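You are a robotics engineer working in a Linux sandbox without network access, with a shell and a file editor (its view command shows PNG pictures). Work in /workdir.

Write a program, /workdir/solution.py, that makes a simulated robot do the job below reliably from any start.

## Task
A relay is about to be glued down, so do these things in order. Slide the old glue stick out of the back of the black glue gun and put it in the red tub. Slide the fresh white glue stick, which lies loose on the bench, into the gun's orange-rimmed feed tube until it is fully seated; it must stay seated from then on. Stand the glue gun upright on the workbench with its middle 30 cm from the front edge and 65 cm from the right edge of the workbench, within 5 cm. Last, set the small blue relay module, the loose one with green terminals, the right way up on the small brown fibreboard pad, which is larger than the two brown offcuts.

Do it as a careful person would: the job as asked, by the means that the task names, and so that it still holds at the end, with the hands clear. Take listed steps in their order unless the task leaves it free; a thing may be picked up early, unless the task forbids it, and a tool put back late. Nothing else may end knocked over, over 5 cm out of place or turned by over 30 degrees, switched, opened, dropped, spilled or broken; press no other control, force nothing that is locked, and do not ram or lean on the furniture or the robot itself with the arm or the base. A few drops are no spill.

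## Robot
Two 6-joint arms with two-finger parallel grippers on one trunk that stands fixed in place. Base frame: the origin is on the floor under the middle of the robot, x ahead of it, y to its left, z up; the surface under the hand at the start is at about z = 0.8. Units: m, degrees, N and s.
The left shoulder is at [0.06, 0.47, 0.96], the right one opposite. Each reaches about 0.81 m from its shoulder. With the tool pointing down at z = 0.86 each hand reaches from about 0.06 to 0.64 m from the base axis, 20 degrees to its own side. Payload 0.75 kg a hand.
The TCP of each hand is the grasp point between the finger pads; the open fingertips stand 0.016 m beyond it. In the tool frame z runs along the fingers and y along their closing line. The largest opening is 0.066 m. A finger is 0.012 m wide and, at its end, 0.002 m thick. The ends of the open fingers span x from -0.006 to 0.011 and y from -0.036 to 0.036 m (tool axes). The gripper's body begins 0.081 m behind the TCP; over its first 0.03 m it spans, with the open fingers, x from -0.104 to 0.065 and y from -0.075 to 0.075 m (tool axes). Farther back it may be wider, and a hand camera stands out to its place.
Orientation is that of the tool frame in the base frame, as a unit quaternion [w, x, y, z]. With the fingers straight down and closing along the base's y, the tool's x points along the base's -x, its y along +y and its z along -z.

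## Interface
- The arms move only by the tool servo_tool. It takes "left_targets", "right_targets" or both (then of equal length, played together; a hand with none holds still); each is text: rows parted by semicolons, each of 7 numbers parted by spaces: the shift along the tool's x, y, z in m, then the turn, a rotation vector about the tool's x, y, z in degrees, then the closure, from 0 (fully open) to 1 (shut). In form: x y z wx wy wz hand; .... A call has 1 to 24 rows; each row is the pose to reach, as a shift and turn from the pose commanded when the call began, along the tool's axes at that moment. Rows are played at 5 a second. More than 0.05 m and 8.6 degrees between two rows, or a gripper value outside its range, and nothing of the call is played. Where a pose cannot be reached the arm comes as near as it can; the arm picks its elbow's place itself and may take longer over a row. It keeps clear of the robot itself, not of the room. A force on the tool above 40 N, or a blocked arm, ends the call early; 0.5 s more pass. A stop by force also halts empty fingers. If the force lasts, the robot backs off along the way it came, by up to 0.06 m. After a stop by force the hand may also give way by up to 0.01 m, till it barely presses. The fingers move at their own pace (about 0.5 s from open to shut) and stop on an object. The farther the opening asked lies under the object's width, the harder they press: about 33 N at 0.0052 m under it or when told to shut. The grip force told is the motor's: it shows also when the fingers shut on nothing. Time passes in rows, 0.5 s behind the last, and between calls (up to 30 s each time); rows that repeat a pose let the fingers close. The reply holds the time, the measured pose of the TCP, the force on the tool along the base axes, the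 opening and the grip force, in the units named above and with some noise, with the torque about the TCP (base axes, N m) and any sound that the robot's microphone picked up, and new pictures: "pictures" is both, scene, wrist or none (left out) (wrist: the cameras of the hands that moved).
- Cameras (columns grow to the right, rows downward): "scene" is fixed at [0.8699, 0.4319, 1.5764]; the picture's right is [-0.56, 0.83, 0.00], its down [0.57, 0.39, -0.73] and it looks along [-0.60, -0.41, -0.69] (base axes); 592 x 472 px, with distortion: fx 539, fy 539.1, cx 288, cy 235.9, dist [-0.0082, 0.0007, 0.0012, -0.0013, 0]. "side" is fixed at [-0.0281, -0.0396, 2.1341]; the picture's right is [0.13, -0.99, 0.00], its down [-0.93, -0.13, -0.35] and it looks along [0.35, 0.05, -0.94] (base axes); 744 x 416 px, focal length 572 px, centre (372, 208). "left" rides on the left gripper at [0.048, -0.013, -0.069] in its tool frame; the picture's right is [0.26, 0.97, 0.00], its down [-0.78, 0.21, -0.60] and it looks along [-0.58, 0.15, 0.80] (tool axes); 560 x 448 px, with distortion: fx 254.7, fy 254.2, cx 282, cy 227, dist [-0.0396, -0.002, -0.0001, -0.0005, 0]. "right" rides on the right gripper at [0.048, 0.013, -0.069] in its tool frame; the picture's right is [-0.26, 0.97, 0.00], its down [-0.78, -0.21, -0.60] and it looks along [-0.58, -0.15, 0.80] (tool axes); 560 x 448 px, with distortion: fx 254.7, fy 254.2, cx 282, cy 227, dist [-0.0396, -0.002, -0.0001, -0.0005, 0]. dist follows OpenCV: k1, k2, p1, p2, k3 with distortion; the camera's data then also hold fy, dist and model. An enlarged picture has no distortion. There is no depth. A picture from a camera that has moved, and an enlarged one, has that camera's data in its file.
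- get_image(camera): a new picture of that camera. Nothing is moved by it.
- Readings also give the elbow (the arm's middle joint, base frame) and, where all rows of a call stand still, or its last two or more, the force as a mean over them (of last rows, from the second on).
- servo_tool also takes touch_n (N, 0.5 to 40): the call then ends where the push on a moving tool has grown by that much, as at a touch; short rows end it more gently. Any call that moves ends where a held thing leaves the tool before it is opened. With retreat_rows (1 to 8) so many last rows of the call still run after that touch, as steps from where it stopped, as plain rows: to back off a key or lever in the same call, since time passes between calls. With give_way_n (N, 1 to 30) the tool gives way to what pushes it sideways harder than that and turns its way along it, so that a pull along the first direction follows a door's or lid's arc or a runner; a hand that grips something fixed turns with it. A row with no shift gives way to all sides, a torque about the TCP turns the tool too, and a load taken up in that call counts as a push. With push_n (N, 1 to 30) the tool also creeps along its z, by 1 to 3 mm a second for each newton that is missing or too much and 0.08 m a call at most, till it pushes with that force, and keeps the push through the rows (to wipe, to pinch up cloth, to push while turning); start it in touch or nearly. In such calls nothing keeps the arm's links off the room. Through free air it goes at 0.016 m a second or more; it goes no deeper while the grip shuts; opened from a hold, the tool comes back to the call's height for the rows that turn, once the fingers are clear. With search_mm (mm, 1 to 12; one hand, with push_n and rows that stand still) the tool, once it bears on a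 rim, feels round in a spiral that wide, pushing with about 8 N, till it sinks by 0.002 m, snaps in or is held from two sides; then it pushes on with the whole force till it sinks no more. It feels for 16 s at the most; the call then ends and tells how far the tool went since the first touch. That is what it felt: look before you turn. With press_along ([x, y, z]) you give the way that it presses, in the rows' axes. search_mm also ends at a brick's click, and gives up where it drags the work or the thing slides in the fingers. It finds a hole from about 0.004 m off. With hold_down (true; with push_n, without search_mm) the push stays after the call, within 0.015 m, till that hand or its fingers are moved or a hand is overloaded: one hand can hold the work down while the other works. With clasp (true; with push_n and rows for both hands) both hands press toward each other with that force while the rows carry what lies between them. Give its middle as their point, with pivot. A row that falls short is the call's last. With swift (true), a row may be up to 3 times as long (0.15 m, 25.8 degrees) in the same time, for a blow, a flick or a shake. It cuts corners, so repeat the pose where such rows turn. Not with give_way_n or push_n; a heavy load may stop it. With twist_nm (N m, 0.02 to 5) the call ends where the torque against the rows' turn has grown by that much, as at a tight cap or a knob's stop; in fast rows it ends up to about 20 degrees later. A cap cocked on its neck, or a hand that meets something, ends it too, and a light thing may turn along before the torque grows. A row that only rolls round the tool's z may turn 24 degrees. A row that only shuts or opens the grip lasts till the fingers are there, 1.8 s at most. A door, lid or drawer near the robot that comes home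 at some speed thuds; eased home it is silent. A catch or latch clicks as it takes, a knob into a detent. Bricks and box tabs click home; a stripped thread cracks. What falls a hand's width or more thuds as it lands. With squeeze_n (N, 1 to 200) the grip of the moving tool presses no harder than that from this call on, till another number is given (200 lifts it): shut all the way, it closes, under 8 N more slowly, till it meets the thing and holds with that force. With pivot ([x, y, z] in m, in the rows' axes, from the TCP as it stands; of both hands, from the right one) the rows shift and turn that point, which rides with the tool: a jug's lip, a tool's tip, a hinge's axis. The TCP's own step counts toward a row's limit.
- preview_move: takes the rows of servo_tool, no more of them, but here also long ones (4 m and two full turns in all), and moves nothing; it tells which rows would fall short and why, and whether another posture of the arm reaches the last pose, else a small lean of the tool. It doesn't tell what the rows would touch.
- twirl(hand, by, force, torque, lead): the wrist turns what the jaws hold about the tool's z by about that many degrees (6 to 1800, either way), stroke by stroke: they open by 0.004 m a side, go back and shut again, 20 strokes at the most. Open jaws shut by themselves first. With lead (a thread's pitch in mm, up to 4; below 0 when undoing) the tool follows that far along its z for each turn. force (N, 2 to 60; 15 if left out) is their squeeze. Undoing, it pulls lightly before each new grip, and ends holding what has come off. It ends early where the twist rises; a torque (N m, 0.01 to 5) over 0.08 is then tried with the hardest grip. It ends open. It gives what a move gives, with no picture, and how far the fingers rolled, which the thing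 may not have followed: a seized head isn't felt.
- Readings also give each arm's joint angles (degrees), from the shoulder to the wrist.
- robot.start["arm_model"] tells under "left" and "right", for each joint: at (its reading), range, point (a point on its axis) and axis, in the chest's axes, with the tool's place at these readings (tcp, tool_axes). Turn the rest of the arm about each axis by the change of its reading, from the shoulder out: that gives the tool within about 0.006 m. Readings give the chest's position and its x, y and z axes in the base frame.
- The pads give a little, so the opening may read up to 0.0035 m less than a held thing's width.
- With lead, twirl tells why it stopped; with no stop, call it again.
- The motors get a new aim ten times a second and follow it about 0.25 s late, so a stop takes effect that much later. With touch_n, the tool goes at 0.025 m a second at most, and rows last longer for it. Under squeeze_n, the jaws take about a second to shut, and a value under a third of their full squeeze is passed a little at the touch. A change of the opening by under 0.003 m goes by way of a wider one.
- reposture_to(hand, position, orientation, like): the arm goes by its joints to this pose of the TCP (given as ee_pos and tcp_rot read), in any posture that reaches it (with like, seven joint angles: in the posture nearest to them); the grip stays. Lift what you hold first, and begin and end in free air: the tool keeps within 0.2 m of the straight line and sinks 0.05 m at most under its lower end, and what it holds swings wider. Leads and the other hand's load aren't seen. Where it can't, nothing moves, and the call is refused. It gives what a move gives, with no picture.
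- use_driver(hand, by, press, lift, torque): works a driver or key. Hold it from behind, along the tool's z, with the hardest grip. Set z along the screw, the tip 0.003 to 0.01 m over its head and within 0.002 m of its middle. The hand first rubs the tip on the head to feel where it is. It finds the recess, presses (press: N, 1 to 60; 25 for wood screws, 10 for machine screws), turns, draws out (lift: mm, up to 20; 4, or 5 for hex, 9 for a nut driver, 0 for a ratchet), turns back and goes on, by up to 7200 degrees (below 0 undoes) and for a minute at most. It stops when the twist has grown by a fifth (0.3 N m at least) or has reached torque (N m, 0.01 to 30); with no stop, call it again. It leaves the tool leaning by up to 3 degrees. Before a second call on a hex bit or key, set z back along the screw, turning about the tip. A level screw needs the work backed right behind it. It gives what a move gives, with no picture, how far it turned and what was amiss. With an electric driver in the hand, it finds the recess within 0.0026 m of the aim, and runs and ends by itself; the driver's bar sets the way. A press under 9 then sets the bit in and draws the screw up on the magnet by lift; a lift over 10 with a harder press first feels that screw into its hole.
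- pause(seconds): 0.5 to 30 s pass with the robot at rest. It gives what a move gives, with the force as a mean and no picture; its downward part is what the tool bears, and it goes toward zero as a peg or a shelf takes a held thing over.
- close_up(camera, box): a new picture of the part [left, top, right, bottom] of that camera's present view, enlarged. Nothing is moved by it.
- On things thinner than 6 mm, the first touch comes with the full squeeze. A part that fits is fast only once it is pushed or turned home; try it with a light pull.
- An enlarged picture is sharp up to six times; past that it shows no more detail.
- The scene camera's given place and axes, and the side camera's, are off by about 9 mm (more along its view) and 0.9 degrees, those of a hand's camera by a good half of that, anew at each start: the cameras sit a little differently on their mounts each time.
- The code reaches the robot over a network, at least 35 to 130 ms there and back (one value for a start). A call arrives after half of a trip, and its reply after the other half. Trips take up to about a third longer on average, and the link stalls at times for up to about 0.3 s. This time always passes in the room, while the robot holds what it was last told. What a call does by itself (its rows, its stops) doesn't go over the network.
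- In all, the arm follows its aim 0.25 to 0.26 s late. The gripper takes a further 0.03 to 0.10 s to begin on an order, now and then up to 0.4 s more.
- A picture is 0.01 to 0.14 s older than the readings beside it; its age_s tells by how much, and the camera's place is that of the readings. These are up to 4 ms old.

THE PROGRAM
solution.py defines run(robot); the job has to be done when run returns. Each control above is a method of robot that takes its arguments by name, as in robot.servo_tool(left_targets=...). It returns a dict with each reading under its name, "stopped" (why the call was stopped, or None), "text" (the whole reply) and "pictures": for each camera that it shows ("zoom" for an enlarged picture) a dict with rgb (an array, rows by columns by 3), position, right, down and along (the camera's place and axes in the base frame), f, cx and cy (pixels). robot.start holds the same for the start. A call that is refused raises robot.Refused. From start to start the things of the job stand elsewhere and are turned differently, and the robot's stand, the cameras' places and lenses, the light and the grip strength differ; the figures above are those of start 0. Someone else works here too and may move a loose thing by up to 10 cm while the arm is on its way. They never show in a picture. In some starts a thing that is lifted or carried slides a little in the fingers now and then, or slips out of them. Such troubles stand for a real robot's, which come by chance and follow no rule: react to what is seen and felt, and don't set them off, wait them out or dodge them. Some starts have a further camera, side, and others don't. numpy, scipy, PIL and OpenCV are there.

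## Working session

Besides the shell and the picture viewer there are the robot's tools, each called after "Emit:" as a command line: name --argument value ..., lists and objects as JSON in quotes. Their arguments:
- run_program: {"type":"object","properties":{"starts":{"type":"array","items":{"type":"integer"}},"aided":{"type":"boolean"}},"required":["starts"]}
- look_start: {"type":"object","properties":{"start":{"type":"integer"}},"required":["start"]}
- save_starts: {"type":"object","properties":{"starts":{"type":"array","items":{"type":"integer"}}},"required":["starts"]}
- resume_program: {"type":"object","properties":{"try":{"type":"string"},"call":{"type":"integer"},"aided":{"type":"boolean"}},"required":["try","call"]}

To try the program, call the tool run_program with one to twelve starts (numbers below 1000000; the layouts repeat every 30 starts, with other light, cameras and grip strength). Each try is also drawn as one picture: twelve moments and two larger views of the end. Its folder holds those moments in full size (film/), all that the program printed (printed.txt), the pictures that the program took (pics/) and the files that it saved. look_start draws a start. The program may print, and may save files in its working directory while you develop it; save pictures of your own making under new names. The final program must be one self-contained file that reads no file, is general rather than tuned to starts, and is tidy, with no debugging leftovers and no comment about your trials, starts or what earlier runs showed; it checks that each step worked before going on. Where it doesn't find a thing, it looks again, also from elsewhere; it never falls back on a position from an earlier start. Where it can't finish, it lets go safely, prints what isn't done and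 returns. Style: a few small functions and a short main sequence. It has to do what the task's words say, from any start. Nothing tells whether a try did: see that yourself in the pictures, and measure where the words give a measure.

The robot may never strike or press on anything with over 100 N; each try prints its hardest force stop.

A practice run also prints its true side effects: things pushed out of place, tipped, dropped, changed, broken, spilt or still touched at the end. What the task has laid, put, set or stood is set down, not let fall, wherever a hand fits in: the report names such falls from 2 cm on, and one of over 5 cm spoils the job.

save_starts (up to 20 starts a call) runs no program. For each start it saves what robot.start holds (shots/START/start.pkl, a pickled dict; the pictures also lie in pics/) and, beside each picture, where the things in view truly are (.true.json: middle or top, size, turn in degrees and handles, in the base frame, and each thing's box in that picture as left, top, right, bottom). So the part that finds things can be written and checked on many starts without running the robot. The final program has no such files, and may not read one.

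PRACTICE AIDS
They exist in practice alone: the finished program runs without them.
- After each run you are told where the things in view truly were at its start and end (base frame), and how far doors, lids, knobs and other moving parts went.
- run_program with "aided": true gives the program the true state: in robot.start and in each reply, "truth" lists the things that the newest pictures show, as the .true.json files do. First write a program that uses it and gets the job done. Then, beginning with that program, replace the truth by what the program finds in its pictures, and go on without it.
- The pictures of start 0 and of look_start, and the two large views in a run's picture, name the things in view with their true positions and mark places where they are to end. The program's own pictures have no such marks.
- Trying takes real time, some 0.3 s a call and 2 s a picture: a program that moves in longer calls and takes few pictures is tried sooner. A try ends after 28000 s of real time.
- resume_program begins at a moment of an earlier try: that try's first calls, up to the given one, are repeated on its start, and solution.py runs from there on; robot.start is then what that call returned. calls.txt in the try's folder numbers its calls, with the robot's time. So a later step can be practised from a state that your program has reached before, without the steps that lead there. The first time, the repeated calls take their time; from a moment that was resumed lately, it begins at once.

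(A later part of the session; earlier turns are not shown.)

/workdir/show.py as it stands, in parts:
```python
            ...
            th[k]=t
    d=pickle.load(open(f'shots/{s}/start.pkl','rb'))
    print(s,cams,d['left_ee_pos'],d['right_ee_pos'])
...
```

```bash
cd /workdir; cat > mont.py <<'E'
import pickle,sys,cv2,numpy as np
def mont(ims,cols,scale=1.0):
    h=max(i.shape[0] for i in ims); w=max(i.shape[1] for i in ims)
    rows=(len(ims)+cols-1)//cols
    M=np.zeros((rows*h,cols*w,3),np.uint8)
    for k,i in enumerate(ims):
        M[k//cols*h:k//cols*h+i.shape[0],k%cols*w:k%cols*w+i.shape[1]]=i
    if scale!=1: M=cv2.resize(M,None,fx=scale,fy=scale,interpolation=cv2.INTER_AREA if scale<1 else cv2.INTER_CUBIC)
    return M
if __name__=='__main__':
    cam=sys.argv[1]; ss=[int(a) for a in sys.argv[2:]]
    ims=[]
    for s in ss:
        d=pickle.load(open(f'shots/{s}/start.pkl','rb'))
        im=d['pictures'][cam]['rgb'][:,:,::-1].copy()
        cv2.putText(im,str(s),(5,20),0,0.7,(0,255,255),2)
        ims.append(im)
    cv2.imwrite('v.png',mont(ims,2 if cam=='side' else 3))
E
python3 mont.py side 0 1 2 20 ; cp v.png v1.png; python3 mont.py scene 0 1 2 3 4 20
python3 -c "
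import pickle,numpy as np
for s in range(30):
    d=pickle.load(open(f'shots/{s}/start.pkl','rb'))['pictures']
    print(s,[(d[c]['position'].round(2).tolist(),d[c]['along'].round(2).tolist(),d[c]['f'],d[c]['rgb'].shape[:2]) for c in ['scene','side']],d['left']['f'],d['left']['rgb'].shape)
"
```

```text
0 [([0.87, 0.43, 1.58], [-0.6, -0.41, -0.69], 539.0, (472, 592)), ([-0.03, -0.04, 2.13], [0.35, 0.05, -0.94], 571.5, (416, 744))] 254.7 (448, 560, 3)
1 [([0.67, 0.62, 1.41], [-0.32, -0.76, -0.57], 553.7, (472, 592)), ([0.35, 0.24, 1.73], [0.12, -0.31, -0.94], 444.4, (416, 744))] 254.7 (448, 560, 3)
2 [([0.76, 0.28, 1.64], [-0.52, -0.36, -0.78], 482.9, (472, 592)), ([0.64, -0.1, 2.16], [-0.24, 0.02, -0.97], 571.5, (416, 744))] 254.7 (448, 560, 3)
3 [([0.71, 0.59, 1.47], [-0.45, -0.64, -0.62], 580.2, (472, 592)), ([0.64, 0.34, 2.09], [-0.22, -0.32, -0.92], 571.5, (416, 744))] 254.7 (448, 560, 3)
4 [([0.71, 0.76, 1.78], [-0.29, -0.67, -0.69], 649.3, (472, 592)), ([0.68, 0.09, 1.73], [-0.39, -0.12, -0.91], 423.2, (416, 744))] 254.7 (448, 560, 3)
5 [([0.86, 0.52, 1.46], [-0.57, -0.56, -0.6], 617.7, (472, 592)), ([0.53, -0.05, 1.79], [-0.13, 0.19, -0.97], 487.1, (416, 744))] 254.7 (448, 560, 3)
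6 [([0.73, 0.48, 1.56], [-0.41, -0.49, -0.77], 585.0, (472, 592)), ([0.43, -0.09, 1.77], [0.01, 0.14, -0.99], 503.8, (416, 744))] 254.7 (448, 560, 3)
7 [([0.5, 0.61, 1.51], [-0.22, -0.73, -0.65], 519.2, (472, 592)), ([0.56, -0.12, 1.84], [-0.25, 0.05, -0.97], 450.5, (416, 744))] 254.7 (448, 560, 3)
8 [([0.52, 0.65, 1.42], [-0.17, -0.77, -0.62], 635.6, (472, 592)), ([0.23, -0.13, 1.82], [0.08, 0.08, -0.99], 334.3, (416, 744))] 254.7 (448, 560, 3)
9 [([0.71, 0.39, 1.58], [-0.36, -0.5, -0.79], 560.5, (472, 592)), ([0.09, -0.24, 2.05], [0.31, 0.23, -0.92], 571.5, (416, 744))] 254.7 (448, 560, 3)
10 [([0.51, 0.64, 1.44], [-0.13, -0.78, -0.61], 517.7, (472, 592)), ([0.71, 0.02, 1.75], [-0.32, -0.04, -0.95], 474.7, (416, 744))] 254.7 (448, 560, 3)
11 [([0.79, 0.65, 1.79], [-0.38, -0.61, -0.69], 649.3, (472, 592)), ([0.55, -0.17, 1.78], [-0.23, 0.14, -0.96], 528.7, (416, 744))] 254.7 (448, 560, 3)
12 [([1.0, 0.44, 1.91], [-0.52, -0.32, -0.79], 649.3, (472, 592)), ([0.47, 0.09, 1.82], [-0.19, -0.06, -0.98], 377.4, (416, 744))] 254.7 (448, 560, 3)
13 [([0.88, 0.36, 1.54], [-0.61, -0.4, -0.69], 562.7, (472, 592)), ([0.34, 0.17, 1.77], [0.18, -0.19, -0.97], 335.9, (416, 744))] 254.7 (448, 560, 3)
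14 [([0.66, 0.56, 1.59], [-0.35, -0.57, -0.75], 575.2, (472, 592)), ([0.45, -0.06, 1.8], [-0.04, 0.15, -0.99], 463.1, (416, 744))] 254.7 (448, 560, 3)
15 [([0.5, -0.46, 1.63], [-0.16, 0.51, -0.85], 558.0, (472, 592)), ([0.58, 0.22, 1.71], [-0.28, -0.21, -0.94], 516.5, (416, 744))] 254.7 (448, 560, 3)
16 [([0.98, 0.34, 1.53], [-0.67, -0.36, -0.64], 579.6, (472, 592)), ([0.37, -0.19, 1.81], [0.01, 0.25, -0.97], 455.1, (416, 744))] 254.7 (448, 560, 3)
17 [([0.63, 0.53, 1.52], [-0.33, -0.65, -0.69], 500.9, (472, 592)), ([0.25, -0.31, 2.13], [0.08, 0.21, -0.97], 571.5, (416, 744))] 254.7 (448, 560, 3)
18 [([0.74, 0.53, 1.51], [-0.41, -0.64, -0.64], 564.3, (472, 592)), ([0.42, -0.34, 1.77], [-0.06, 0.34, -0.94], 571.5, (416, 744))] 254.7 (448, 560, 3)
19 [([0.96, 0.08, 1.54], [-0.67, -0.11, -0.74], 636.5, (472, 592)), ([0.51, 0.16, 2.11], [-0.12, -0.08, -0.99], 571.5, (416, 744))] 254.7 (448, 560, 3)
20 [([0.32, 0.94, 1.68], [0.04, -0.8, -0.6], 649.3, (472, 592)), ([0.62, 0.32, 1.99], [-0.33, -0.15, -0.93], 551.8, (416, 744))] 254.7 (448, 560, 3)
21 [([0.97, 0.54, 1.88], [-0.47, -0.43, -0.77], 649.3, (472, 592)), ([0.52, -0.01, 1.81], [-0.15, -0.0, -0.99], 404.4, (416, 744))] 254.7 (448, 560, 3)
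22 [([0.78, 0.48, 1.48], [-0.53, -0.56, -0.64], 574.1, (472, 592)), ([0.62, -0.11, 1.77], [-0.3, 0.08, -0.95], 490.4, (416, 744))] 254.7 (448, 560, 3)
23 [([0.83, 0.52, 1.48], [-0.51, -0.58, -0.64], 551.0, (472, 592)), ([0.44, 0.15, 1.78], [0.04, -0.19, -0.98], 460.2, (416, 744))] 254.7 (448, 560, 3)
24 [([0.35, 0.8, 1.8], [0.04, -0.68, -0.73], 649.3, (472, 592)), ([0.64, 0.45, 2.3], [-0.2, -0.27, -0.94], 571.5, (416, 744))] 254.7 (448, 560, 3)
25 [([0.64, 0.68, 1.46], [-0.32, -0.74, -0.59], 535.9, (472, 592)), ([0.45, 0.04, 1.84], [-0.14, -0.03, -0.99], 394.5, (416, 744))] 254.7 (448, 560, 3)
26 [([0.94, 0.23, 1.54], [-0.67, -0.23, -0.7], 582.4, (472, 592)), ([0.5, -0.21, 1.79], [-0.22, 0.26, -0.94], 571.5, (416, 744))] 254.7 (448, 560, 3)
27 [([0.79, 0.3, 1.54], [-0.54, -0.42, -0.73], 505.7, (472, 592)), ([0.62, -0.23, 2.09], [-0.24, 0.16, -0.96], 571.5, (416, 744))] 254.7 (448, 560, 3)
28 [([0.86, 0.93, 1.66], [-0.41, -0.7, -0.58], 649.3, (472, 592)), ([0.54, 0.05, 1.81], [-0.14, 0.03, -0.99], 571.5, (416, 744))] 254.7 (448, 560, 3)
29 [([0.48, -0.55, 1.6], [-0.07, 0.64, -0.76], 580.4, (472, 592)), ([0.51, 0.28, 1.99], [-0.21, -0.27, -0.94], 520.1, (416, 744))] 254.7 (448, 560, 3)
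```

View /workdir/v1.png

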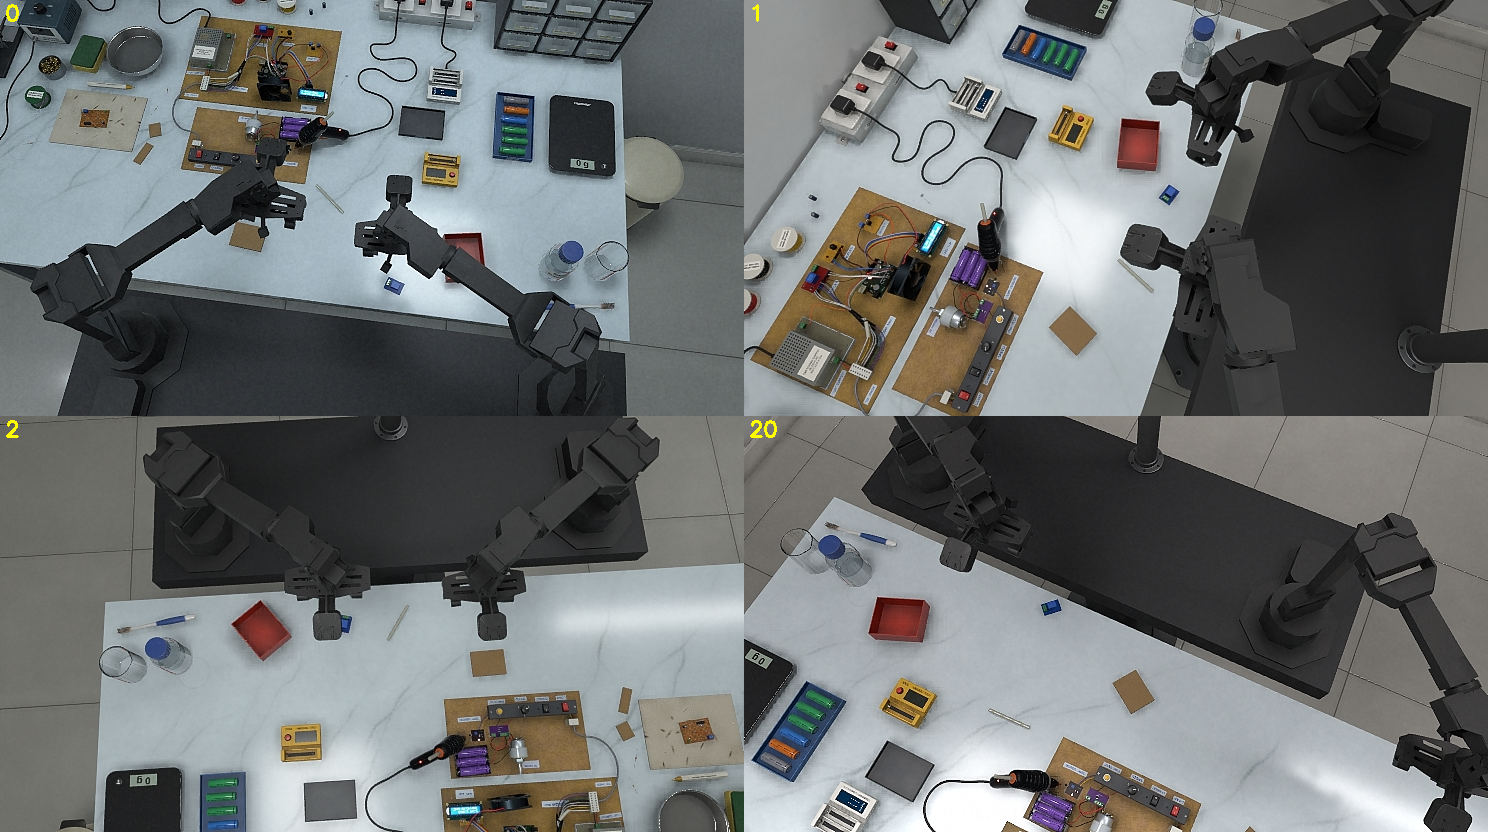

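View /workdir/v.png

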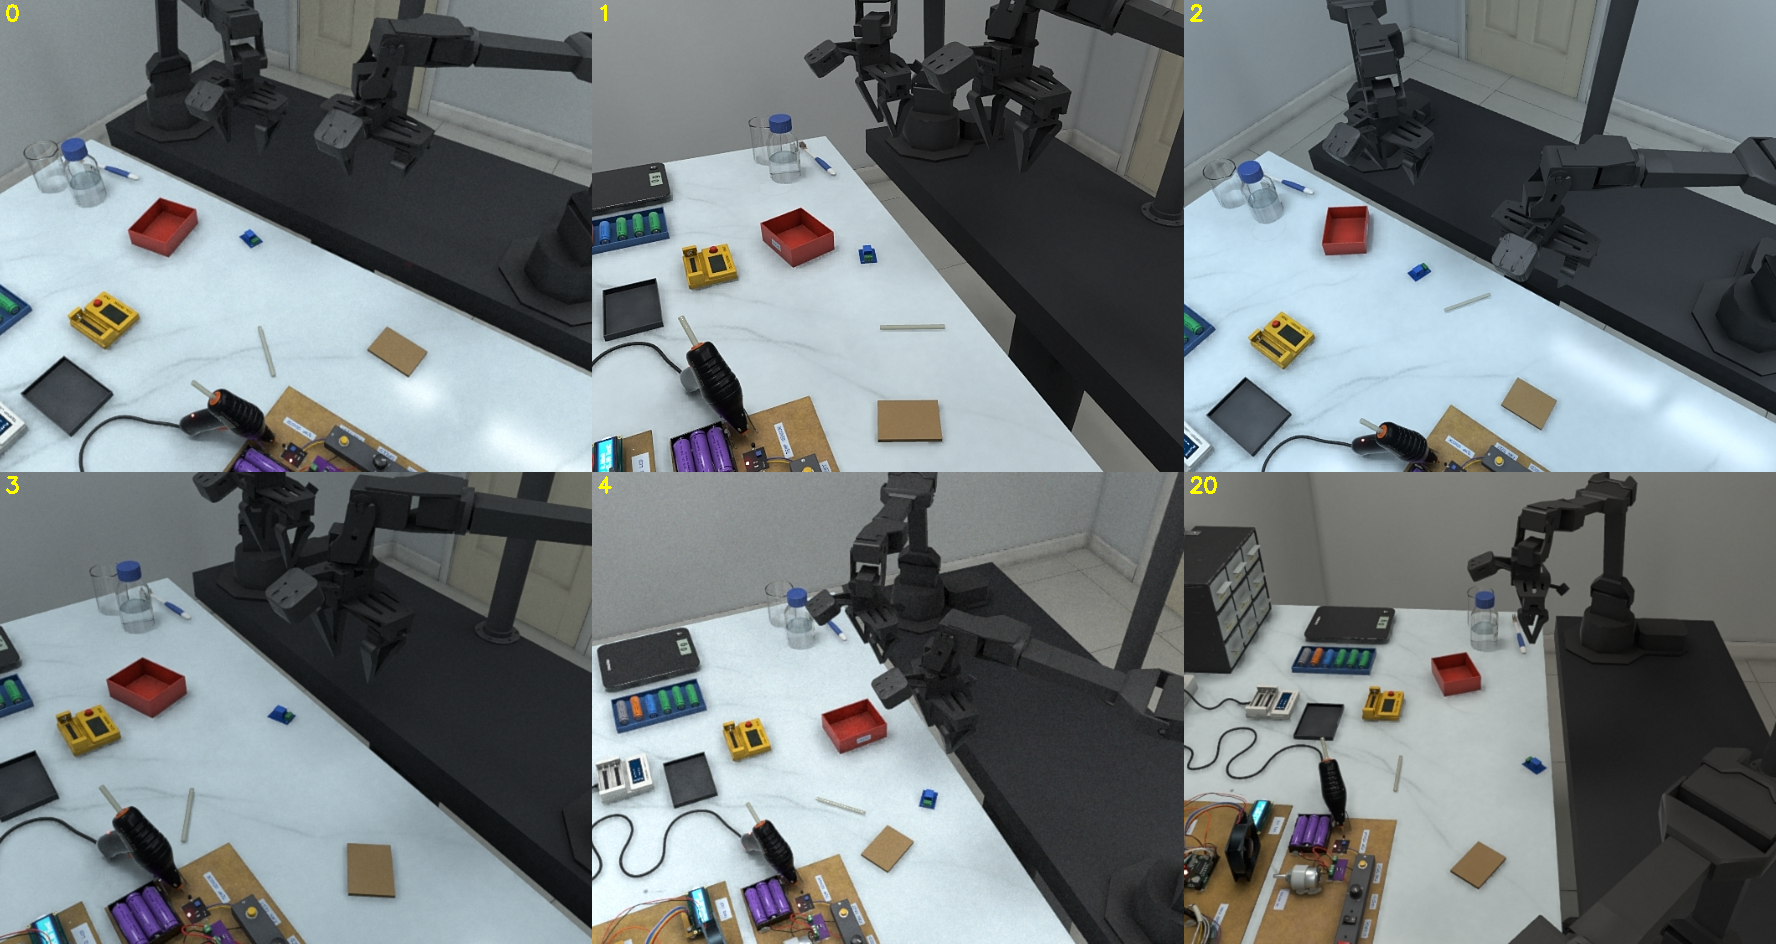

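```bash
mkdir -p /workdir/dev; cd /workdir; cat > dev/base0.py <<'E'
import numpy as np, cv2, pickle
from scipy.spatial.transform import Rotation as Rot

def unit(v):
    v=np.asarray(v,float); return v/np.linalg.norm(v)
def frame(z,x):
    z=unit(z); x=np.asarray(x,float); x=unit(x-z*(x@z)); return np.column_stack([x,np.cross(z,x),z])
def azel(az,down):
    a,d=np.radians([az,down]); return np.array([np.cos(a)*np.cos(d),np.sin(a)*np.cos(d),-np.sin(d)])
def toolR(az,tilt):
    return frame(azel(az,90-tilt),azel(az,180-tilt))
LOG=[]
class Bot:
    def __init__(s,robot):
        s.r=robot; s.last=robot.start; s.grip={h:(0. if robot.start[h+'_width']>0.06 else 1.) for h in('left','right')}
    def pose(s,h):
        q=s.last[h+'_tcp_rot']; return np.array(s.last[h+'_ee_pos']),Rot.from_quat([*q[1:],q[0]]).as_matrix()
    def call(s,name,tag='',**k):
        o=getattr(s.r,name)(**k)
        if 'left_ee_pos' in o: s.last=o
        LOG.append((name,tag,k,o)); return o
    def move(s,h,p=None,R=None,grip=None,step=0.03,turn=7,hold=0,tag='',**k):
        p0,R0=s.pose(h)
        p=p0 if p is None else np.asarray(p,float); R=R0 if R is None else R
        if grip is not None: s.grip[h]=grip
        d=R0.T@(p-p0); w=Rot.from_matrix(R0.T@R).as_rotvec(degrees=True)
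        n=max(1,int(np.ceil(max(np.linalg.norm(d)/step,np.linalg.norm(w)/turn))))
        fr=[(i+1)/n for i in range(n)]+[1]*hold; done=0
        while fr:
            part,fr=fr[:24],fr[24:]
            Rb=Rot.from_rotvec(w*done,degrees=True).as_matrix()
            rows=';'.join(' '.join(f'{v:.5f}' for v in [*(Rb.T@d*(f-done)),*(w*(f-done)),s.grip[h]]) for f in part)
            done=part[-1]
            o=s.call('servo_tool',tag,**{h+'_targets':rows},**k)
            if o['stopped']: break
        p1,R1=s.pose(h)
        print(tag,h,'err mm',((p1-p)*1000).round(1),'deg',Rot.from_matrix(R1@R.T).as_rotvec(degrees=True).round(1),'F',o[h+'_wrist_force'],'w',o[h+'_width'],o[h+'_finger_force'],'stop',o['stopped'])
        return o
    def pic(s,c,tag=''):
        return s.call('get_image',tag,camera=c)
    def zoom(s,c,box,tag=''):
        return s.call('close_up',tag,camera=c,box=[int(b) for b in box])
def proj(c,P):
    q=(np.asarray(P,float)-c['position'])@np.array([c['right'],c['down'],c['along']]).T
    return q[...,:2]/q[...,2:]*c['f']+[c['cx'],c['cy']]
def save(): pickle.dump(LOG,open('log.pkl','wb'))
def tr(o,name): return [t for t in o.get('truth',[]) if t['name']==name]
E
cat > dev/e1.py <<'E'
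def run(robot):
    b=Bot(robot)
    print(type(robot.start['truth']),str(robot.start['truth'])[:600])
    try:
        g=np.array([0.619,0.151,0.87])
        for c in('scene','side'):
            u,v=proj(robot.start['pictures'][c],g)
            H,W=robot.start['pictures'][c]['rgb'].shape[:2]
            v=min(v,H-50)
            o=b.zoom(c,[u-60,v-48,u+60,v+48])
            print(o['text']); print({k:(v if k!='rgb' else v.shape) for k,v in o['pictures']['zoom'].items()})
        b.move('right',[0.45,0.0,1.0],toolR(35,50),tag='r1')
        o=b.move('right',[0.50,0.07,0.93],toolR(35,60),tag='r2'); print(o['text'])
        b.move('right',[0.50,0.07,0.93],toolR(35,60),tag='r2')
        b.move('right',[0.50,0.07,0.93],toolR(35,60),tag='r2')
        b.pic('right')
        o=b.zoom('right',[140,80,420,304])
        print({k:(v if k!='rgb' else v.shape) for k,v in o['pictures']['zoom'].items()})
        b.move('right',[0.4,-0.15,1.05],toolR(35,30),tag='r3')
        b.move('right',[0.6,-0.03,1.0],toolR(80,45),tag='r4')
        b.pic('right')
        b.zoom('right',[140,80,420,304])
        b.move('right',[0.35,-0.25,1.05],toolR(0,0),tag='r5')
        R=toolR(-67,51)
        P=np.array([0.614,0.162,0.883])
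        b.move('left',P-0.1*R[:,2]+[0,0,0.08],R,tag='l1')
        b.move('left',P-0.08*R[:,2],R,tag='l2')
        b.move('left',P-0.08*R[:,2],R,tag='l2')
        b.pic('left'); b.pic('scene'); b.pic('side')
    finally: save()
E
cat dev/base0.py dev/e1.py > solution.py
```

```text
(no output)
```

Emit:
run_program --starts '[0]' --aided true

```text
start 0: the program ran to its end; ended at 19 s after 19 calls; force stops 0; side effects: none; picture: runs/003_start0/film.png
truly, at the start (base frame, m): hot glue stick middle [0.621, 0.146, 0.904], turned 113.0 degrees; spent cell tub middle [0.355, -0.232, 0.82], turned 10.0 degrees; hot glue stick middle [0.468, 0.108, 0.804], turned -130.0 degrees; glue gun feed tube top [0.608, 0.175, 0.866], turned -96.0 degrees; glue gun middle [0.619, 0.151, 0.86], turned 113.0 degrees; workbench middle [0.67, 0.26, 0.4], turned -90.0 degrees; relay module middle [0.27, -0.076, 0.808], turned 162.0 degrees; fibreboard mounting pad middle [0.345, 0.289, 0.803], turned -96.0 degrees; fan test button middle [0.538, 0.298, 0.825], slid to -0.0 (shut 0.0, open 0.002); test button middle [0.566, -0.189, 0.823], slid to -0.0 (shut 0.0, open 0.002); cell tester middle [0.579, -0.16, 0.815], turned -90.0 degrees; speed dial middle [0.538, 0.355, 0.829], turned to 0.0 degrees (shut 0.0, open 240.0); glue gun trigger middle [0.618, 0.152, 0.839], turned to -0.0 degrees (shut 0.0, open 16.0); cap middle [0.365, -0.45, 0.929], turned -90.0 degrees; tester bay spring middle [0.605, -0.192, 0.822], slid to -0.0016 (shut -0.002, open 0.001); red motor wire middle [0.608, 0.293, 0.838]
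truly, at the end (base frame, m): hot glue stick middle [0.621, 0.146, 0.904], turned 113.0 degrees; spent cell tub middle [0.355, -0.232, 0.82], turned 10.0 degrees; hot glue stick middle [0.468, 0.108, 0.804], turned -130.0 degrees; glue gun feed tube top [0.608, 0.175, 0.866], turned -96.0 degrees; glue gun middle [0.619, 0.151, 0.86], turned 113.0 degrees; workbench middle [0.67, 0.26, 0.4], turned -90.0 degrees; relay module middle [0.27, -0.076, 0.808], turned 162.0 degrees; fibreboard mounting pad middle [0.345, 0.289, 0.803], turned -96.0 degrees; glue gun trigger middle [0.618, 0.152, 0.839], turned to -0.0 degrees (shut 0.0, open 16.0); red motor wire middle [0.608, 0.293, 0.838]; lithium cell with the torn sleeve middle [0.626, 0.226, 0.814], turned 92.0 degrees; front holder bay spring middle [0.627, 0.19, 0.814], slid to -0.0001 (shut -0.002, open 0.001); purple lithium cell middle [0.646, 0.222, 0.814], turned -88.0 degrees; black battery wire middle [0.626, 0.297, 0.831]; red battery wire middle [0.624, 0.285, 0.815]; purple lithium cell middle [0.665, 0.228, 0.814], turned 92.0 degrees
truly, parts that move: fan test button slides from 0 (shut) to 2 (open) mm: -0 at the start, -0 to -0 on the way, -0 at the end; test button slides from 0 (shut) to 2 (open) mm: -0 at the start, -0 to -0 on the way, -0 at the end; speed dial turns from 0 (shut) to 240 (open) degrees: 0 at the start, 0 to 0 on the way, 0 at the end; glue gun trigger turns from 0 (shut) to 16 (open) degrees: -0 at the start, -0 to -0 on the way, -0 at the end; tester bay spring slides from -2 (shut) to 1 (open) mm: -1.6 at the start, -1.6 to -1.6 on the way, -1.6 at the end; back holder bay spring slides from -2 (shut) to 1 (open) mm: -0.1 at the start, -0.1 to -0.1 on the way, -0.1 at the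 end; centre holder bay spring slides from -2 (shut) to 1 (open) mm: -0.1 at the start, -0.1 to -0.1 on the way, -0.1 at the end; front holder bay spring slides from -2 (shut) to 1 (open) mm: -0.1 at the start, -0.1 to -0.1 on the way, -0.1 at the end
ht': array([-0.5629,  0.8266,  0.    ]), 'down': array([ 0.5682,  0.3869, -0.7262]), 'along': array([-0.6003, -0.4088, -0.6875]), 'f': 2658.1, 'cx': 620.9, 'cy': -679.4, 'age_s': 0.115, 'rgb': (476, 592, 3)}
4.33 times; it has an f, cx and cy of its own
{'position': array([-0.0281, -0.0396,  2.1341]), 'right': array([ 0.1349, -0.9909,  0.    ]), 'down': array([-0.9282, -0.1264, -0.3499]), 'along': array([ 0.3467,  0.0472, -0.9368]), 'f': 2476.4, 'cx': 549.7, 'cy': 528.7, 'age_s': 0.102, 'rgb': (416, 744, 3)}
r1 right err mm [-1.2  0.4 10.5] deg [ 0.8  0.  -0.2] F [1.5, 3.1, 6.1] w 0.0659 0.1 stop None
r2 right err mm [ 1.5 -5.5 -8.4] deg [-0.9  0.6 -0.2] F [-11.0, -16.4, 5.0] w 0.0659 0.1 stop None
clock: 3.8
left_ee_pos: [0.304, 0.1829, 1.0969]
left_tcp_rot: [-0.004, 0.0, 1.0, 0.003]
left_wrist_force: [-1.8, 1.9, -2.3]
left_ft_torque: [-0.14, -0.21, 0.03]
left_width: 0.0659
left_finger_force: 0.0
left_joint angles: [49.6, 4.3, 0.0, 77.6, 0.0, 98.6, 49.5]
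left_elbow: [0.113, 0.4082, 1.255]
right_ee_pos: [0.5015, 0.0645, 0.9216]
right_tcp_rot: [0.471, -0.262, 0.83, 0.144]
right_wrist_force: [-11.0, -16.4, 5.0]
right_ft_torque: [-0.26, 0.08, -0.35]
right_width: 0.0659
right_finger_force: 0.1
right_joint angles: [55.5, 44.1, 0.0, 67.3, -58.5, 21.2, 67.4]
right_elbow: [0.2019, -0.263, 1.1341]
right joints allow a turn about the tool's z of: [100.0, -240.0]
chest position: [0.0001, -0.0002, 0.9601]
chest axes: [[1.0, 0.0, 0.0], [0.0, 1.0, 0.0], [0.0, 0.0, 1.0]]
r2 right err mm [ 0.2  1.3 -2. ] deg [ 0.1 -0.3  0.1] F [-9.7, -15.6, 3.9] w 0.0659 0.1 stop None
r2 right err mm [ 0.   1.5 -2.2] deg [-0.  -0.2  0. ] F [-3.0, -5.4, 1.5] w 0.0659 0.1 stop None
{'position': array([0.4239, 0.0337, 0.9209]), 'right': array([-0.4534,  0.8636,  0.2205]), 'down': array([ 0.01  , -0.2424,  0.9701]), 'along': array([0.8913, 0.442 , 0.1013]), 'f': 493.3, 'cx': 283.6, 'cy': 293.3, 'age_s': 0.108, 'rgb': (445, 560, 3)}
r3 right err mm [ 2.8  3.  -6.9] deg [-0.2  0.4  0.5] F [9.7, 8.7, -0.2] w 0.0659 0.1 stop None
r4 right err mm [-15.6 -11.5  14.2] deg [-0.5  0.1 -3.2] F [-11.2, -6.1, -0.4] w 0.0659 0.1 stop None
r5 right err mm [ 4.1  3.4 -7.6] deg [0.2 0.5 0.3] F [15.3, 11.3, 4.5] w 0.0659 0.2 stop None
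l1 left err mm [-3.7 -0.4  0.8] deg [0.1 0.2 0.3] F [-16.5, 3.1, -3.6] w 0.0659 0.1 stop None
l2 left err mm [5.5 0.2 6.4] deg [-0.3 -0.5 -0.3] F [3.1, 1.6, 4.9] w 0.0659 0.1 stop None
l2 left err mm [ 0.9 -0.2 -2.7] deg [-0.  -0.1 -0.4] F [4.2, 0.5, 4.2] w 0.0659 0.0 stop None
```

```bash
cd /workdir; ls -R runs/003_start0; head -c 1500 runs/003_start0/printed.txt; cat runs/003_start0/calls.txt | cut -c1-200 | head -8
cat > mp.py <<'E'
import sys,cv2,glob,os
from mont import mont
# mp.py run cols scale patterns...
run=glob.glob(f'runs/{int(sys.argv[1]):03d}_*')[0]; cols=int(sys.argv[2]); sc=float(sys.argv[3])
fs=[]
for p in sys.argv[4:]: fs+=sorted(glob.glob(f'{run}/{p}.png' if '/' in p else f'{run}/pics/{p}.png'))
ims=[]
for f in fs:
    im=cv2.imread(f); cv2.putText(im,os.path.basename(f)[:-4],(5,20),0,0.7,(0,255,255),2); ims.append(im)
cv2.imwrite('v.png',mont(ims,cols,sc)); print(len(ims))
E
python3 mp.py 3 3 0.85 '00[1-9]*' '01*'
```

```text
runs/003_start0:
calls.txt
film
film.png
log.pkl
pics
printed.txt
solution.py

runs/003_start0/film:
00_0s.png
01_0s.png
02_6s.png
03_6s.png
04_14s.png
05_14s.png
06_19s.png
07_19s.png
08_19s.png
09_19s.png
10_19s.png
11_19s.png

runs/003_start0/pics:
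000_left.json
000_left.png
000_right.json
000_right.png
000_scene.json
000_scene.png
000_side.json
000_side.png
001_zoom.json
001_zoom.png
002_zoom.json
002_zoom.png
008_right.json
008_right.png
009_zoom.json
009_zoom.png
012_right.json
012_right.png
013_zoom.json
013_zoom.png
020_left.json
020_left.png
021_scene.json
021_scene.png
022_side.json
022_side.png
<class 'list'> [{'name': 'hot glue stick', 'centre': [0.621, 0.146, 0.904], 'size': [0.1, 0.007, 0.007], 'yaw': 113.0, 'tilt': 51, 'foot_top_z': [0.863, 0.945]}, {'name': 'spent cell tub', 'centre': [0.355, -0.232, 0.82], 'size': [0.11, 0.09, 0.04], 'yaw': 10.0, 'tilt': 0, 'foot_top_z': [0.8, 0.84]}, {'name': 'hot glue stick', 'centre': [0.468, 0.108, 0.804], 'size': [0.1, 0.007, 0.007], 'yaw': -130.0, 'tilt': 0, 'foot_top_z': [0.8, 0.807]}, {'name': 'glue gun feed tube', 'top': [0.608, 0.175, 0.866], 'size': [0.009, 0.009], 'yaw': -96.0}, {'name': 'glue gun', 'centre': [0.619, 0.151, 0.86], 'size': [0.146, 
4.93 times; it has an f, cx and cy of its own
{'position': array([0.8699, 0.4319, 1.5764]), 'right': array([-0.5629,  0.8266,  0.    ]), 'down': array([ 0.5682,  0.3869, -0.7262]), 'along': array([-0.6003, -0.4088, -0.6875]), 'f': 2658.1, 'cx': 620.9, 'cy': -679.4, 'age_s': 0.115, 'rgb': (476, 592, 3)}
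4.33 times; it has an f, cx and cy of its own
{'position': array([-0.0281, -0.0396,  2.1341]), 'right': array([ 0.1349, -0.9909,  0.    ]), 'down': array([-0.9282, -0.1264, -0.3499]), 'along': array([ 0.3467,  0.0472, -0.9368]), 'f': 2476.4, 'cx': 549.7, 'cy': 528.7, 'age_s': 0.102, 'rgb': (416, 744, 3)}
r1 right err mm [-1.2  0.4 10.5] deg [ 0.8  0.  -0.2] F [1.5, 3.1, 6.1] w 0.0659 0.1 stop None
r2 right err mm [ 1.5 -5.5 -8.4] deg [-0.9  0.6 -0.2] F [-11.0, -16.4, 5.0] w 0.0659 0.1 stop None
clock: 3.8
left_ee_pos: [0.304, 0.1829, 1.0969]
left_tcp_rot: [-0.004, 0.0, 1.0,1 0.1 s close_up
2 0.1 s close_up
3 2.5 s servo_tool
4 3.8 s servo_tool
5 4.8 s servo_tool
6 5.5 s servo_tool
7 5.6 s get_image
8 5.6 s close_up
6
```

View /workdir/v.png

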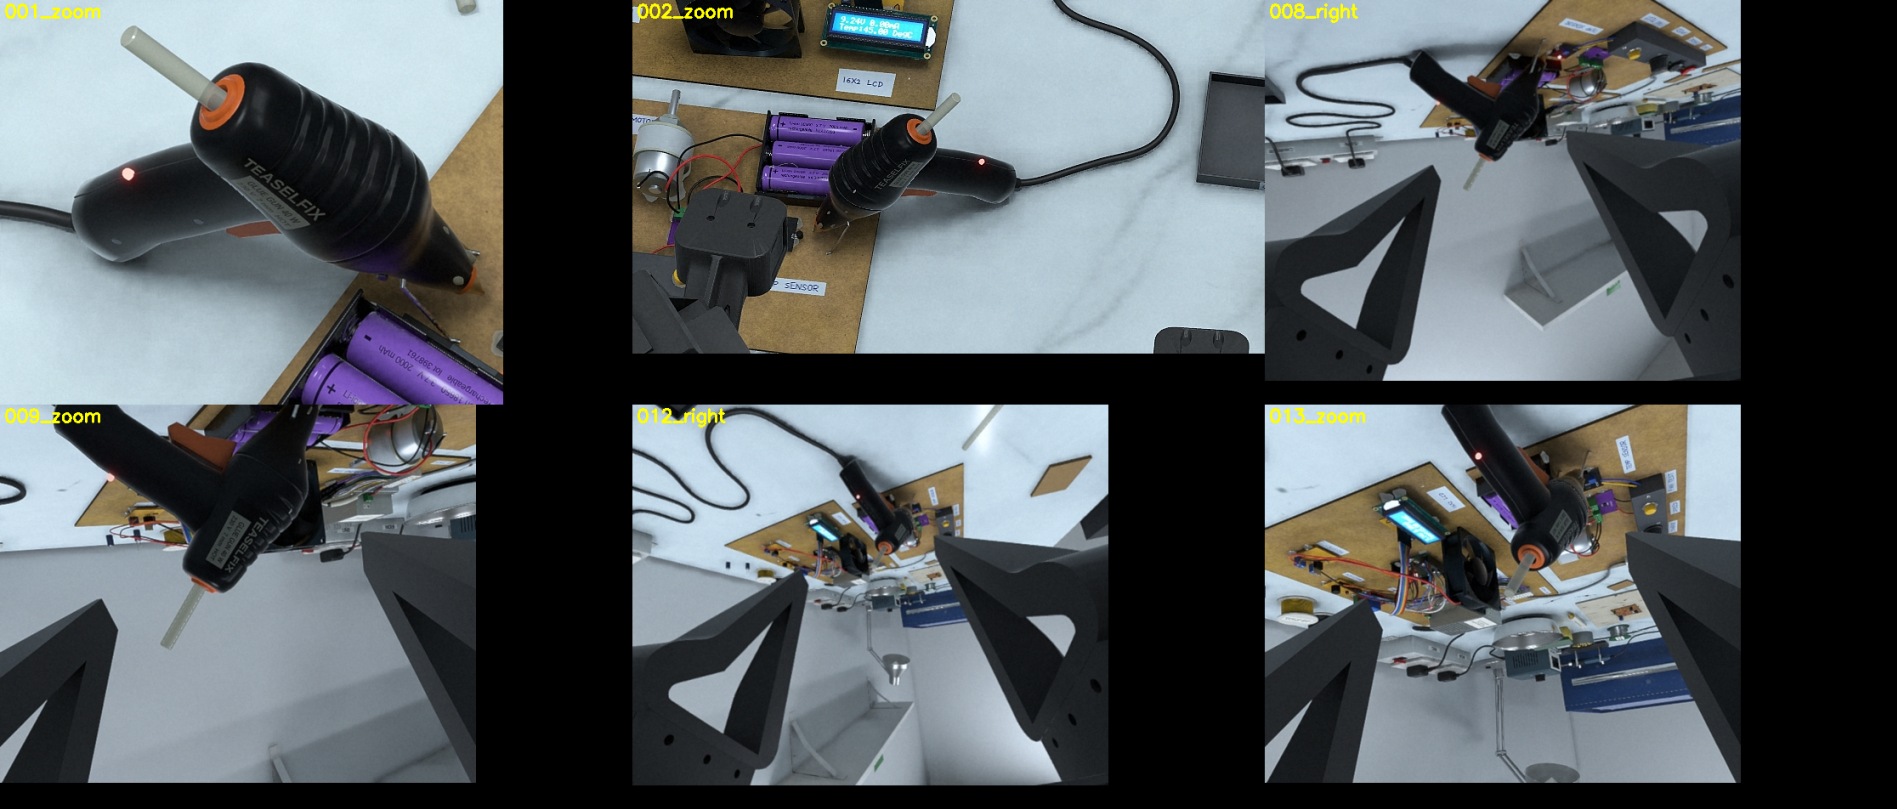

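```bash
cd /workdir; python3 mp.py 3 3 1 '02*'
```

```text
3
```

View /workdir/v.png

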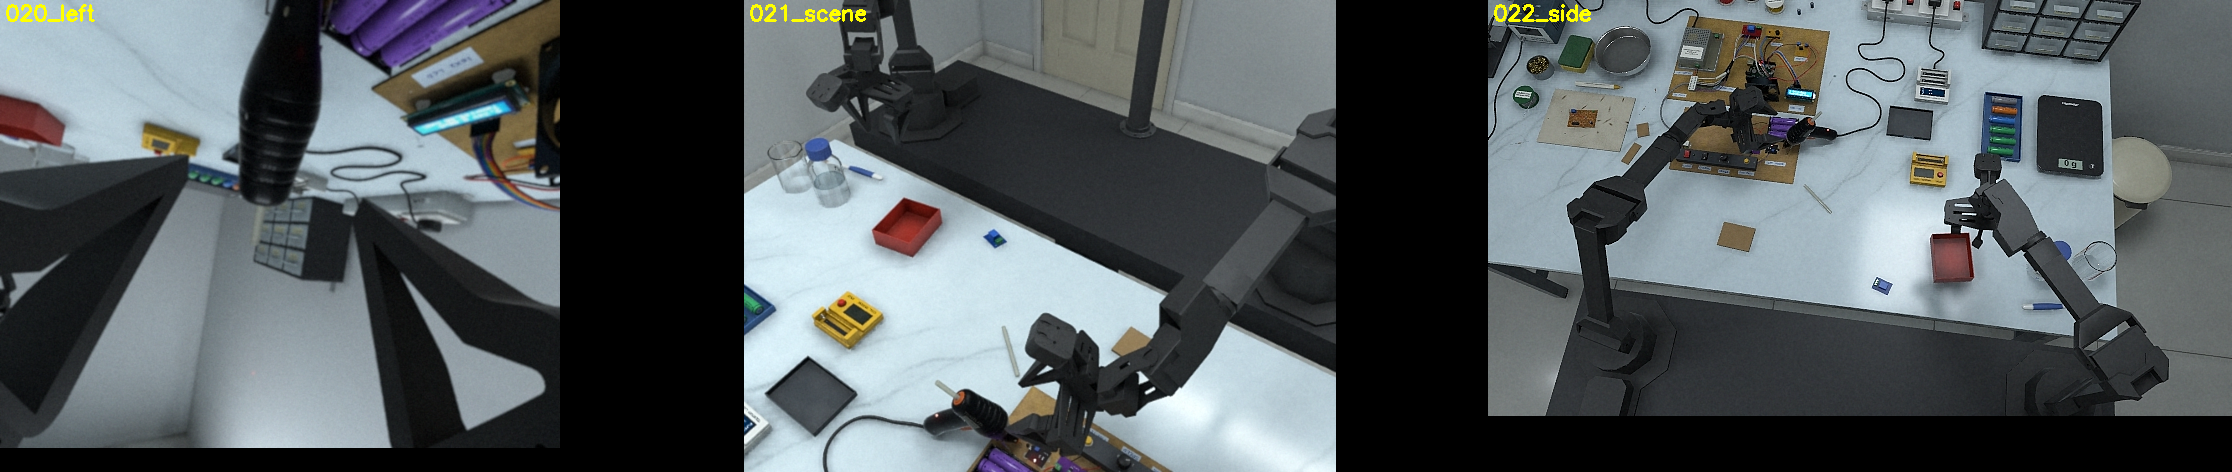

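```bash
cd /workdir; cat > dev/calib.py <<'E'
import json,pickle,numpy as np,cv2
from scipy.optimize import least_squares
from scipy.spatial.transform import Rotation as Rot
np.set_printoptions(suppress=True,linewidth=170)
def corners(t):
    s=np.array(t['size'])/2
    c=np.array([[a,b,d] for a in(-1,1) for b in(-1,1) for d in(-1,1)])*s
    R=Rot.from_euler('ZY',[t['yaw'],t['tilt']],degrees=True).as_matrix()
    return c@R.T+t['centre']
def project(c,P,x=np.zeros(6)):
    R=Rot.from_rotvec(x[3:]).as_matrix()@np.column_stack([c['right'],c['down'],c['along']])
    q=(np.atleast_2d(P)-c['position']-x[:3])@R
    K=np.array([[c['f'],0,c['cx']],[0,c.get('fy',c['f']),c['cy']],[0,0,1]])
    return cv2.projectPoints(q,np.zeros(3),np.zeros(3),K,np.array(c.get('dist',np.zeros(5)),float))[0][:,0]
def fit(c,things):
    H,W=c['rgb'].shape[:2]
    T=[t for t in things if 'box' in t and 'tilt' in t and t['name']!='workbench']
    def res(x):
        r=[]
        for t in T:
            p=project(c,corners(t),x); b=np.r_[p.min(0),p.max(0)]; B=np.array(t['box'])
            ok=(B>1)&(B<np.array([W,H,W,H])-1)
            r+=list((b-B)[ok])
        return np.r_[r,x[:3]/0.03,x[3:]/0.2]
    s=least_squares(res,np.zeros(6),loss='soft_l1')
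    return s.x,np.median(np.abs(s.fun[:-6])) if len(s.fun)>6 else 0,len(s.fun)-6
if __name__=='__main__':
  for s in range(14):
    d=pickle.load(open(f'shots/{s}/start.pkl','rb'))
    for cam in('left','right','scene'):
        c=d['pictures'][cam]
        x,e,n=fit(c,json.load(open(f'shots/{s}/pics/000_{cam}.true.json'))['things'])
        ex=''
        if cam!='scene':
            v=np.array(d[cam+'_ee_pos'])-c['position']; ex=((x[:3]+Rot.from_rotvec(x[3:]).apply(v)-v)*1000).round(0)
        print(s,cam,(x[:3]*1000).round(0),np.degrees(x[3:]).round(1),round(e,2),n,'tcp',ex)
E
python3 dev/calib.py
```

```text
0 left [-1. 12.  3.] [-2.1  0.1 -3.6] 0.91 22 tcp [-0.  7.  3.]
0 right [-8. -2.  7.] [-0.4 -3.1  3. ] 1.79 22 tcp [-4.  0. 10.]
0 scene [-4.  2.  3.] [ 0.4 -1.1  0.4] 1.04 32 tcp 
1 left [-0. -6.  6.] [-1.3  1.9  1.4] 0.95 23 tcp [-3. -6.  5.]
1 right [-18.  -3.   4.] [ 0.8  1.6 -2.3] 1.58 31 tcp [-20.  -4.   3.]
1 scene [-5.  1. -7.] [-0.3  0.7  0.3] 1.17 36 tcp 
2 left [ -7. -19.   0.] [ 4.  -3.6  1.7] 2.91 21 tcp [ -4. -12.   5.]
2 right [-90.  24. -24.] [ -3.2 -13.8  -0.8] 4.03 22 tcp [-75.  19. -10.]
2 scene [-22. -15.  51.] [ 1.4 -0.4 -0.5] 1.66 26 tcp 
3 left [-9. -8. 15.] [-0.8  0.8  0.3] 3.28 30 tcp [-10.  -8.  14.]
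3 right [-51.  15.  -3.] [-1.6 -7.4 -1.3] 7.73 22 tcp [-42.  12.   4.]
3 scene [ 4. 19.  9.] [ 1.1 -1.   1. ] 2.19 31 tcp 
4 left [-1. 10.  3.] [-1.2 -2.2 -2. ] 2.39 26 tcp [2. 7. 5.]
4 right [-1. -7. -6.] [0.5 0.4 1.7] 1.86 27 tcp [-1. -5. -6.]
4 scene [-1. 13. 12.] [-0.2  0.8 -0. ] 0.82 32 tcp 
5 left [-38. -20.   1.] [ 6.2 -9.1 -2.2] 1.87 24 tcp [-27. -15.  12.]
5 right [-61.   4. -32.] [  1.3 -13.1  -0.8] 3.23 22 tcp [-47.   5. -20.]
5 scene [-9. -3. 34.] [ 1.4 -0.7  0.6] 2.52 26 tcp 
6 left [-21.  -9. -13.] [ 1.3 -5.6 -1.7] 3.17 23 tcp [-14.  -9.  -8.]
6 right [-48.  12.  -7.] [-5.7 -8.4  0.5] 5.6 18 tcp [-38.   6.   2.]
6 scene [-37.   7.  63.] [ 2.2 -2.8  1.4] 2.37 27 tcp 
7 left [-14.  -1.  10.] [-2.   0.2 -0.5] 2.72 23 tcp [-14.  -4.   9.]
7 right [-6. -4.  4.] [ 3.3  1.5 -2.4] 4.33 29 tcp [-8. -2.  2.]
7 scene [-2. -6. -6.] [-0.9 -0.  -0.7] 1.29 31 tcp 
8 left [-14. -47. -19.] [ 9.  -8.4  1.6] 1.89 20 tcp [ -5. -36.  -8.]
8 right [-1. -2.  6.] [-2.5 -0.9 -3.8] 1.92 30 tcp [-1. -8.  8.]
8 scene [ 3. -1. 18.] [-0.2  0.2  0.7] 1.28 31 tcp 
9 left [-4. -5. 10.] [-2.1 -0.9  1.5] 1.19 23 tcp [-3. -6. 10.]
9 right [-12.  -4.  -7.] [ 3.  -2.3 -4.6] 0.66 23 tcp [-11.  -5.  -6.]
9 scene [-10.  -7.  -4.] [-0.6  0.2 -0.3] 1.19 31 tcp 
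10 left [  5. -10.   4.] [-0.9 -1.4  5. ] 1.33 19 tcp [ 5. -7.  5.]
10 right [ -4. -13.  -5.] [ 2.  -0.5  2.3] 2.78 29 tcp [-3. -9. -5.]
10 scene [ 4. 20.  4.] [0.9 0.5 0.2] 1.09 36 tcp 
11 left [  1. -20.   7.] [-1.1 -0.4  3.7] 2.99 26 tcp [  0. -18.   7.]
11 right [-94.  33.  -4.] [ -3.3 -11.6  -0.6] 2.84 23 tcp [-82.  30.   6.]
11 scene [-41.   6.  78.] [ 1.8 -2.1  1.9] 1.62 27 tcp 
12 left [ 1. -1. -2.] [ 4.9 -1.4 -4.4] 2.8 29 tcp [4. 1. 0.]
12 right [-73.  -2. -15.] [ -0.  -10.2  -1.9] 3.29 22 tcp [-62.  -4.  -5.]
12 scene [-14.  -6.  27.] [ 0.7 -1.5 -0.9] 0.93 31 tcp 
13 left [-25.  -7.  -0.] [-1.4 -0.4  1. ] 2.06 27 tcp [-25.  -8.  -0.]
13 right [ 0. -1. 10.] [ 0.9  0.7 -3.1] 1.69 30 tcp [-2. -2.  9.]
13 scene [-5. -6. 20.] [ 0.9  0.1 -0.2] 1.56 30 tcp 
```

```bash
cd /workdir; cat >> dev/base0.py <<'E'
def show(o,tag=''):
    for t in o.get('truth',[]):
        if t['name'] in('glue gun','hot glue stick','glue gun feed tube'):
            print('   ',tag,t['name'],t.get('centre',t.get('top')),t.get('yaw'),t.get('tilt'))
E
cat > dev/e2.py <<'E'
def run(robot):
    b=Bot(robot)
    try:
        b.move('right',[0.3,-0.3,1.05],toolR(0,0),tag='r5')
        R=toolR(-67,51)
        P=np.array([0.6155,0.159,0.887])
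        b.move('left',P-0.1*R[:,2]+[0,0,0.08],R,tag='l1')
        b.move('left',P-0.05*R[:,2],R,tag='l2')
        b.move('left',P-0.05*R[:,2],R,tag='l2')
        b.pic('left')
        b.move('left',P-0.005*R[:,2],R,step=0.01,tag='l3')
        b.move('left',P,R,tag='l3')
        b.pic('left')
        b.move('left',grip=1,squeeze_n=10,hold=3,tag='close')
        show(b.pic('side'))
        b.move('left',grip=1,squeeze_n=200,hold=3,tag='close')
        show(b.pic('left'))
        b.move('left',P+[0,0,0.04],R,step=0.008,tag='lift')
        show(b.pic('side'))
        b.move('left',P+[-0.12,-0.14,0.06],R,step=0.015,tag='carry')
        show(b.pic('side'));b.pic('scene')
        b.move('left',P+[-0.2,-0.14,0.12],toolR(-67,0),step=0.015,tag='tilt')
        show(b.pic('side'));b.pic('scene')
        b.move('left',P+[-0.28,0,0.12],toolR(-67,-30),step=0.015,hold=5,tag='tilt')
        show(b.pic('side'));b.pic('scene');b.pic('left')
    finally: save()
E
cat dev/base0.py dev/e2.py > solution.py
```

```text
(no output)
```

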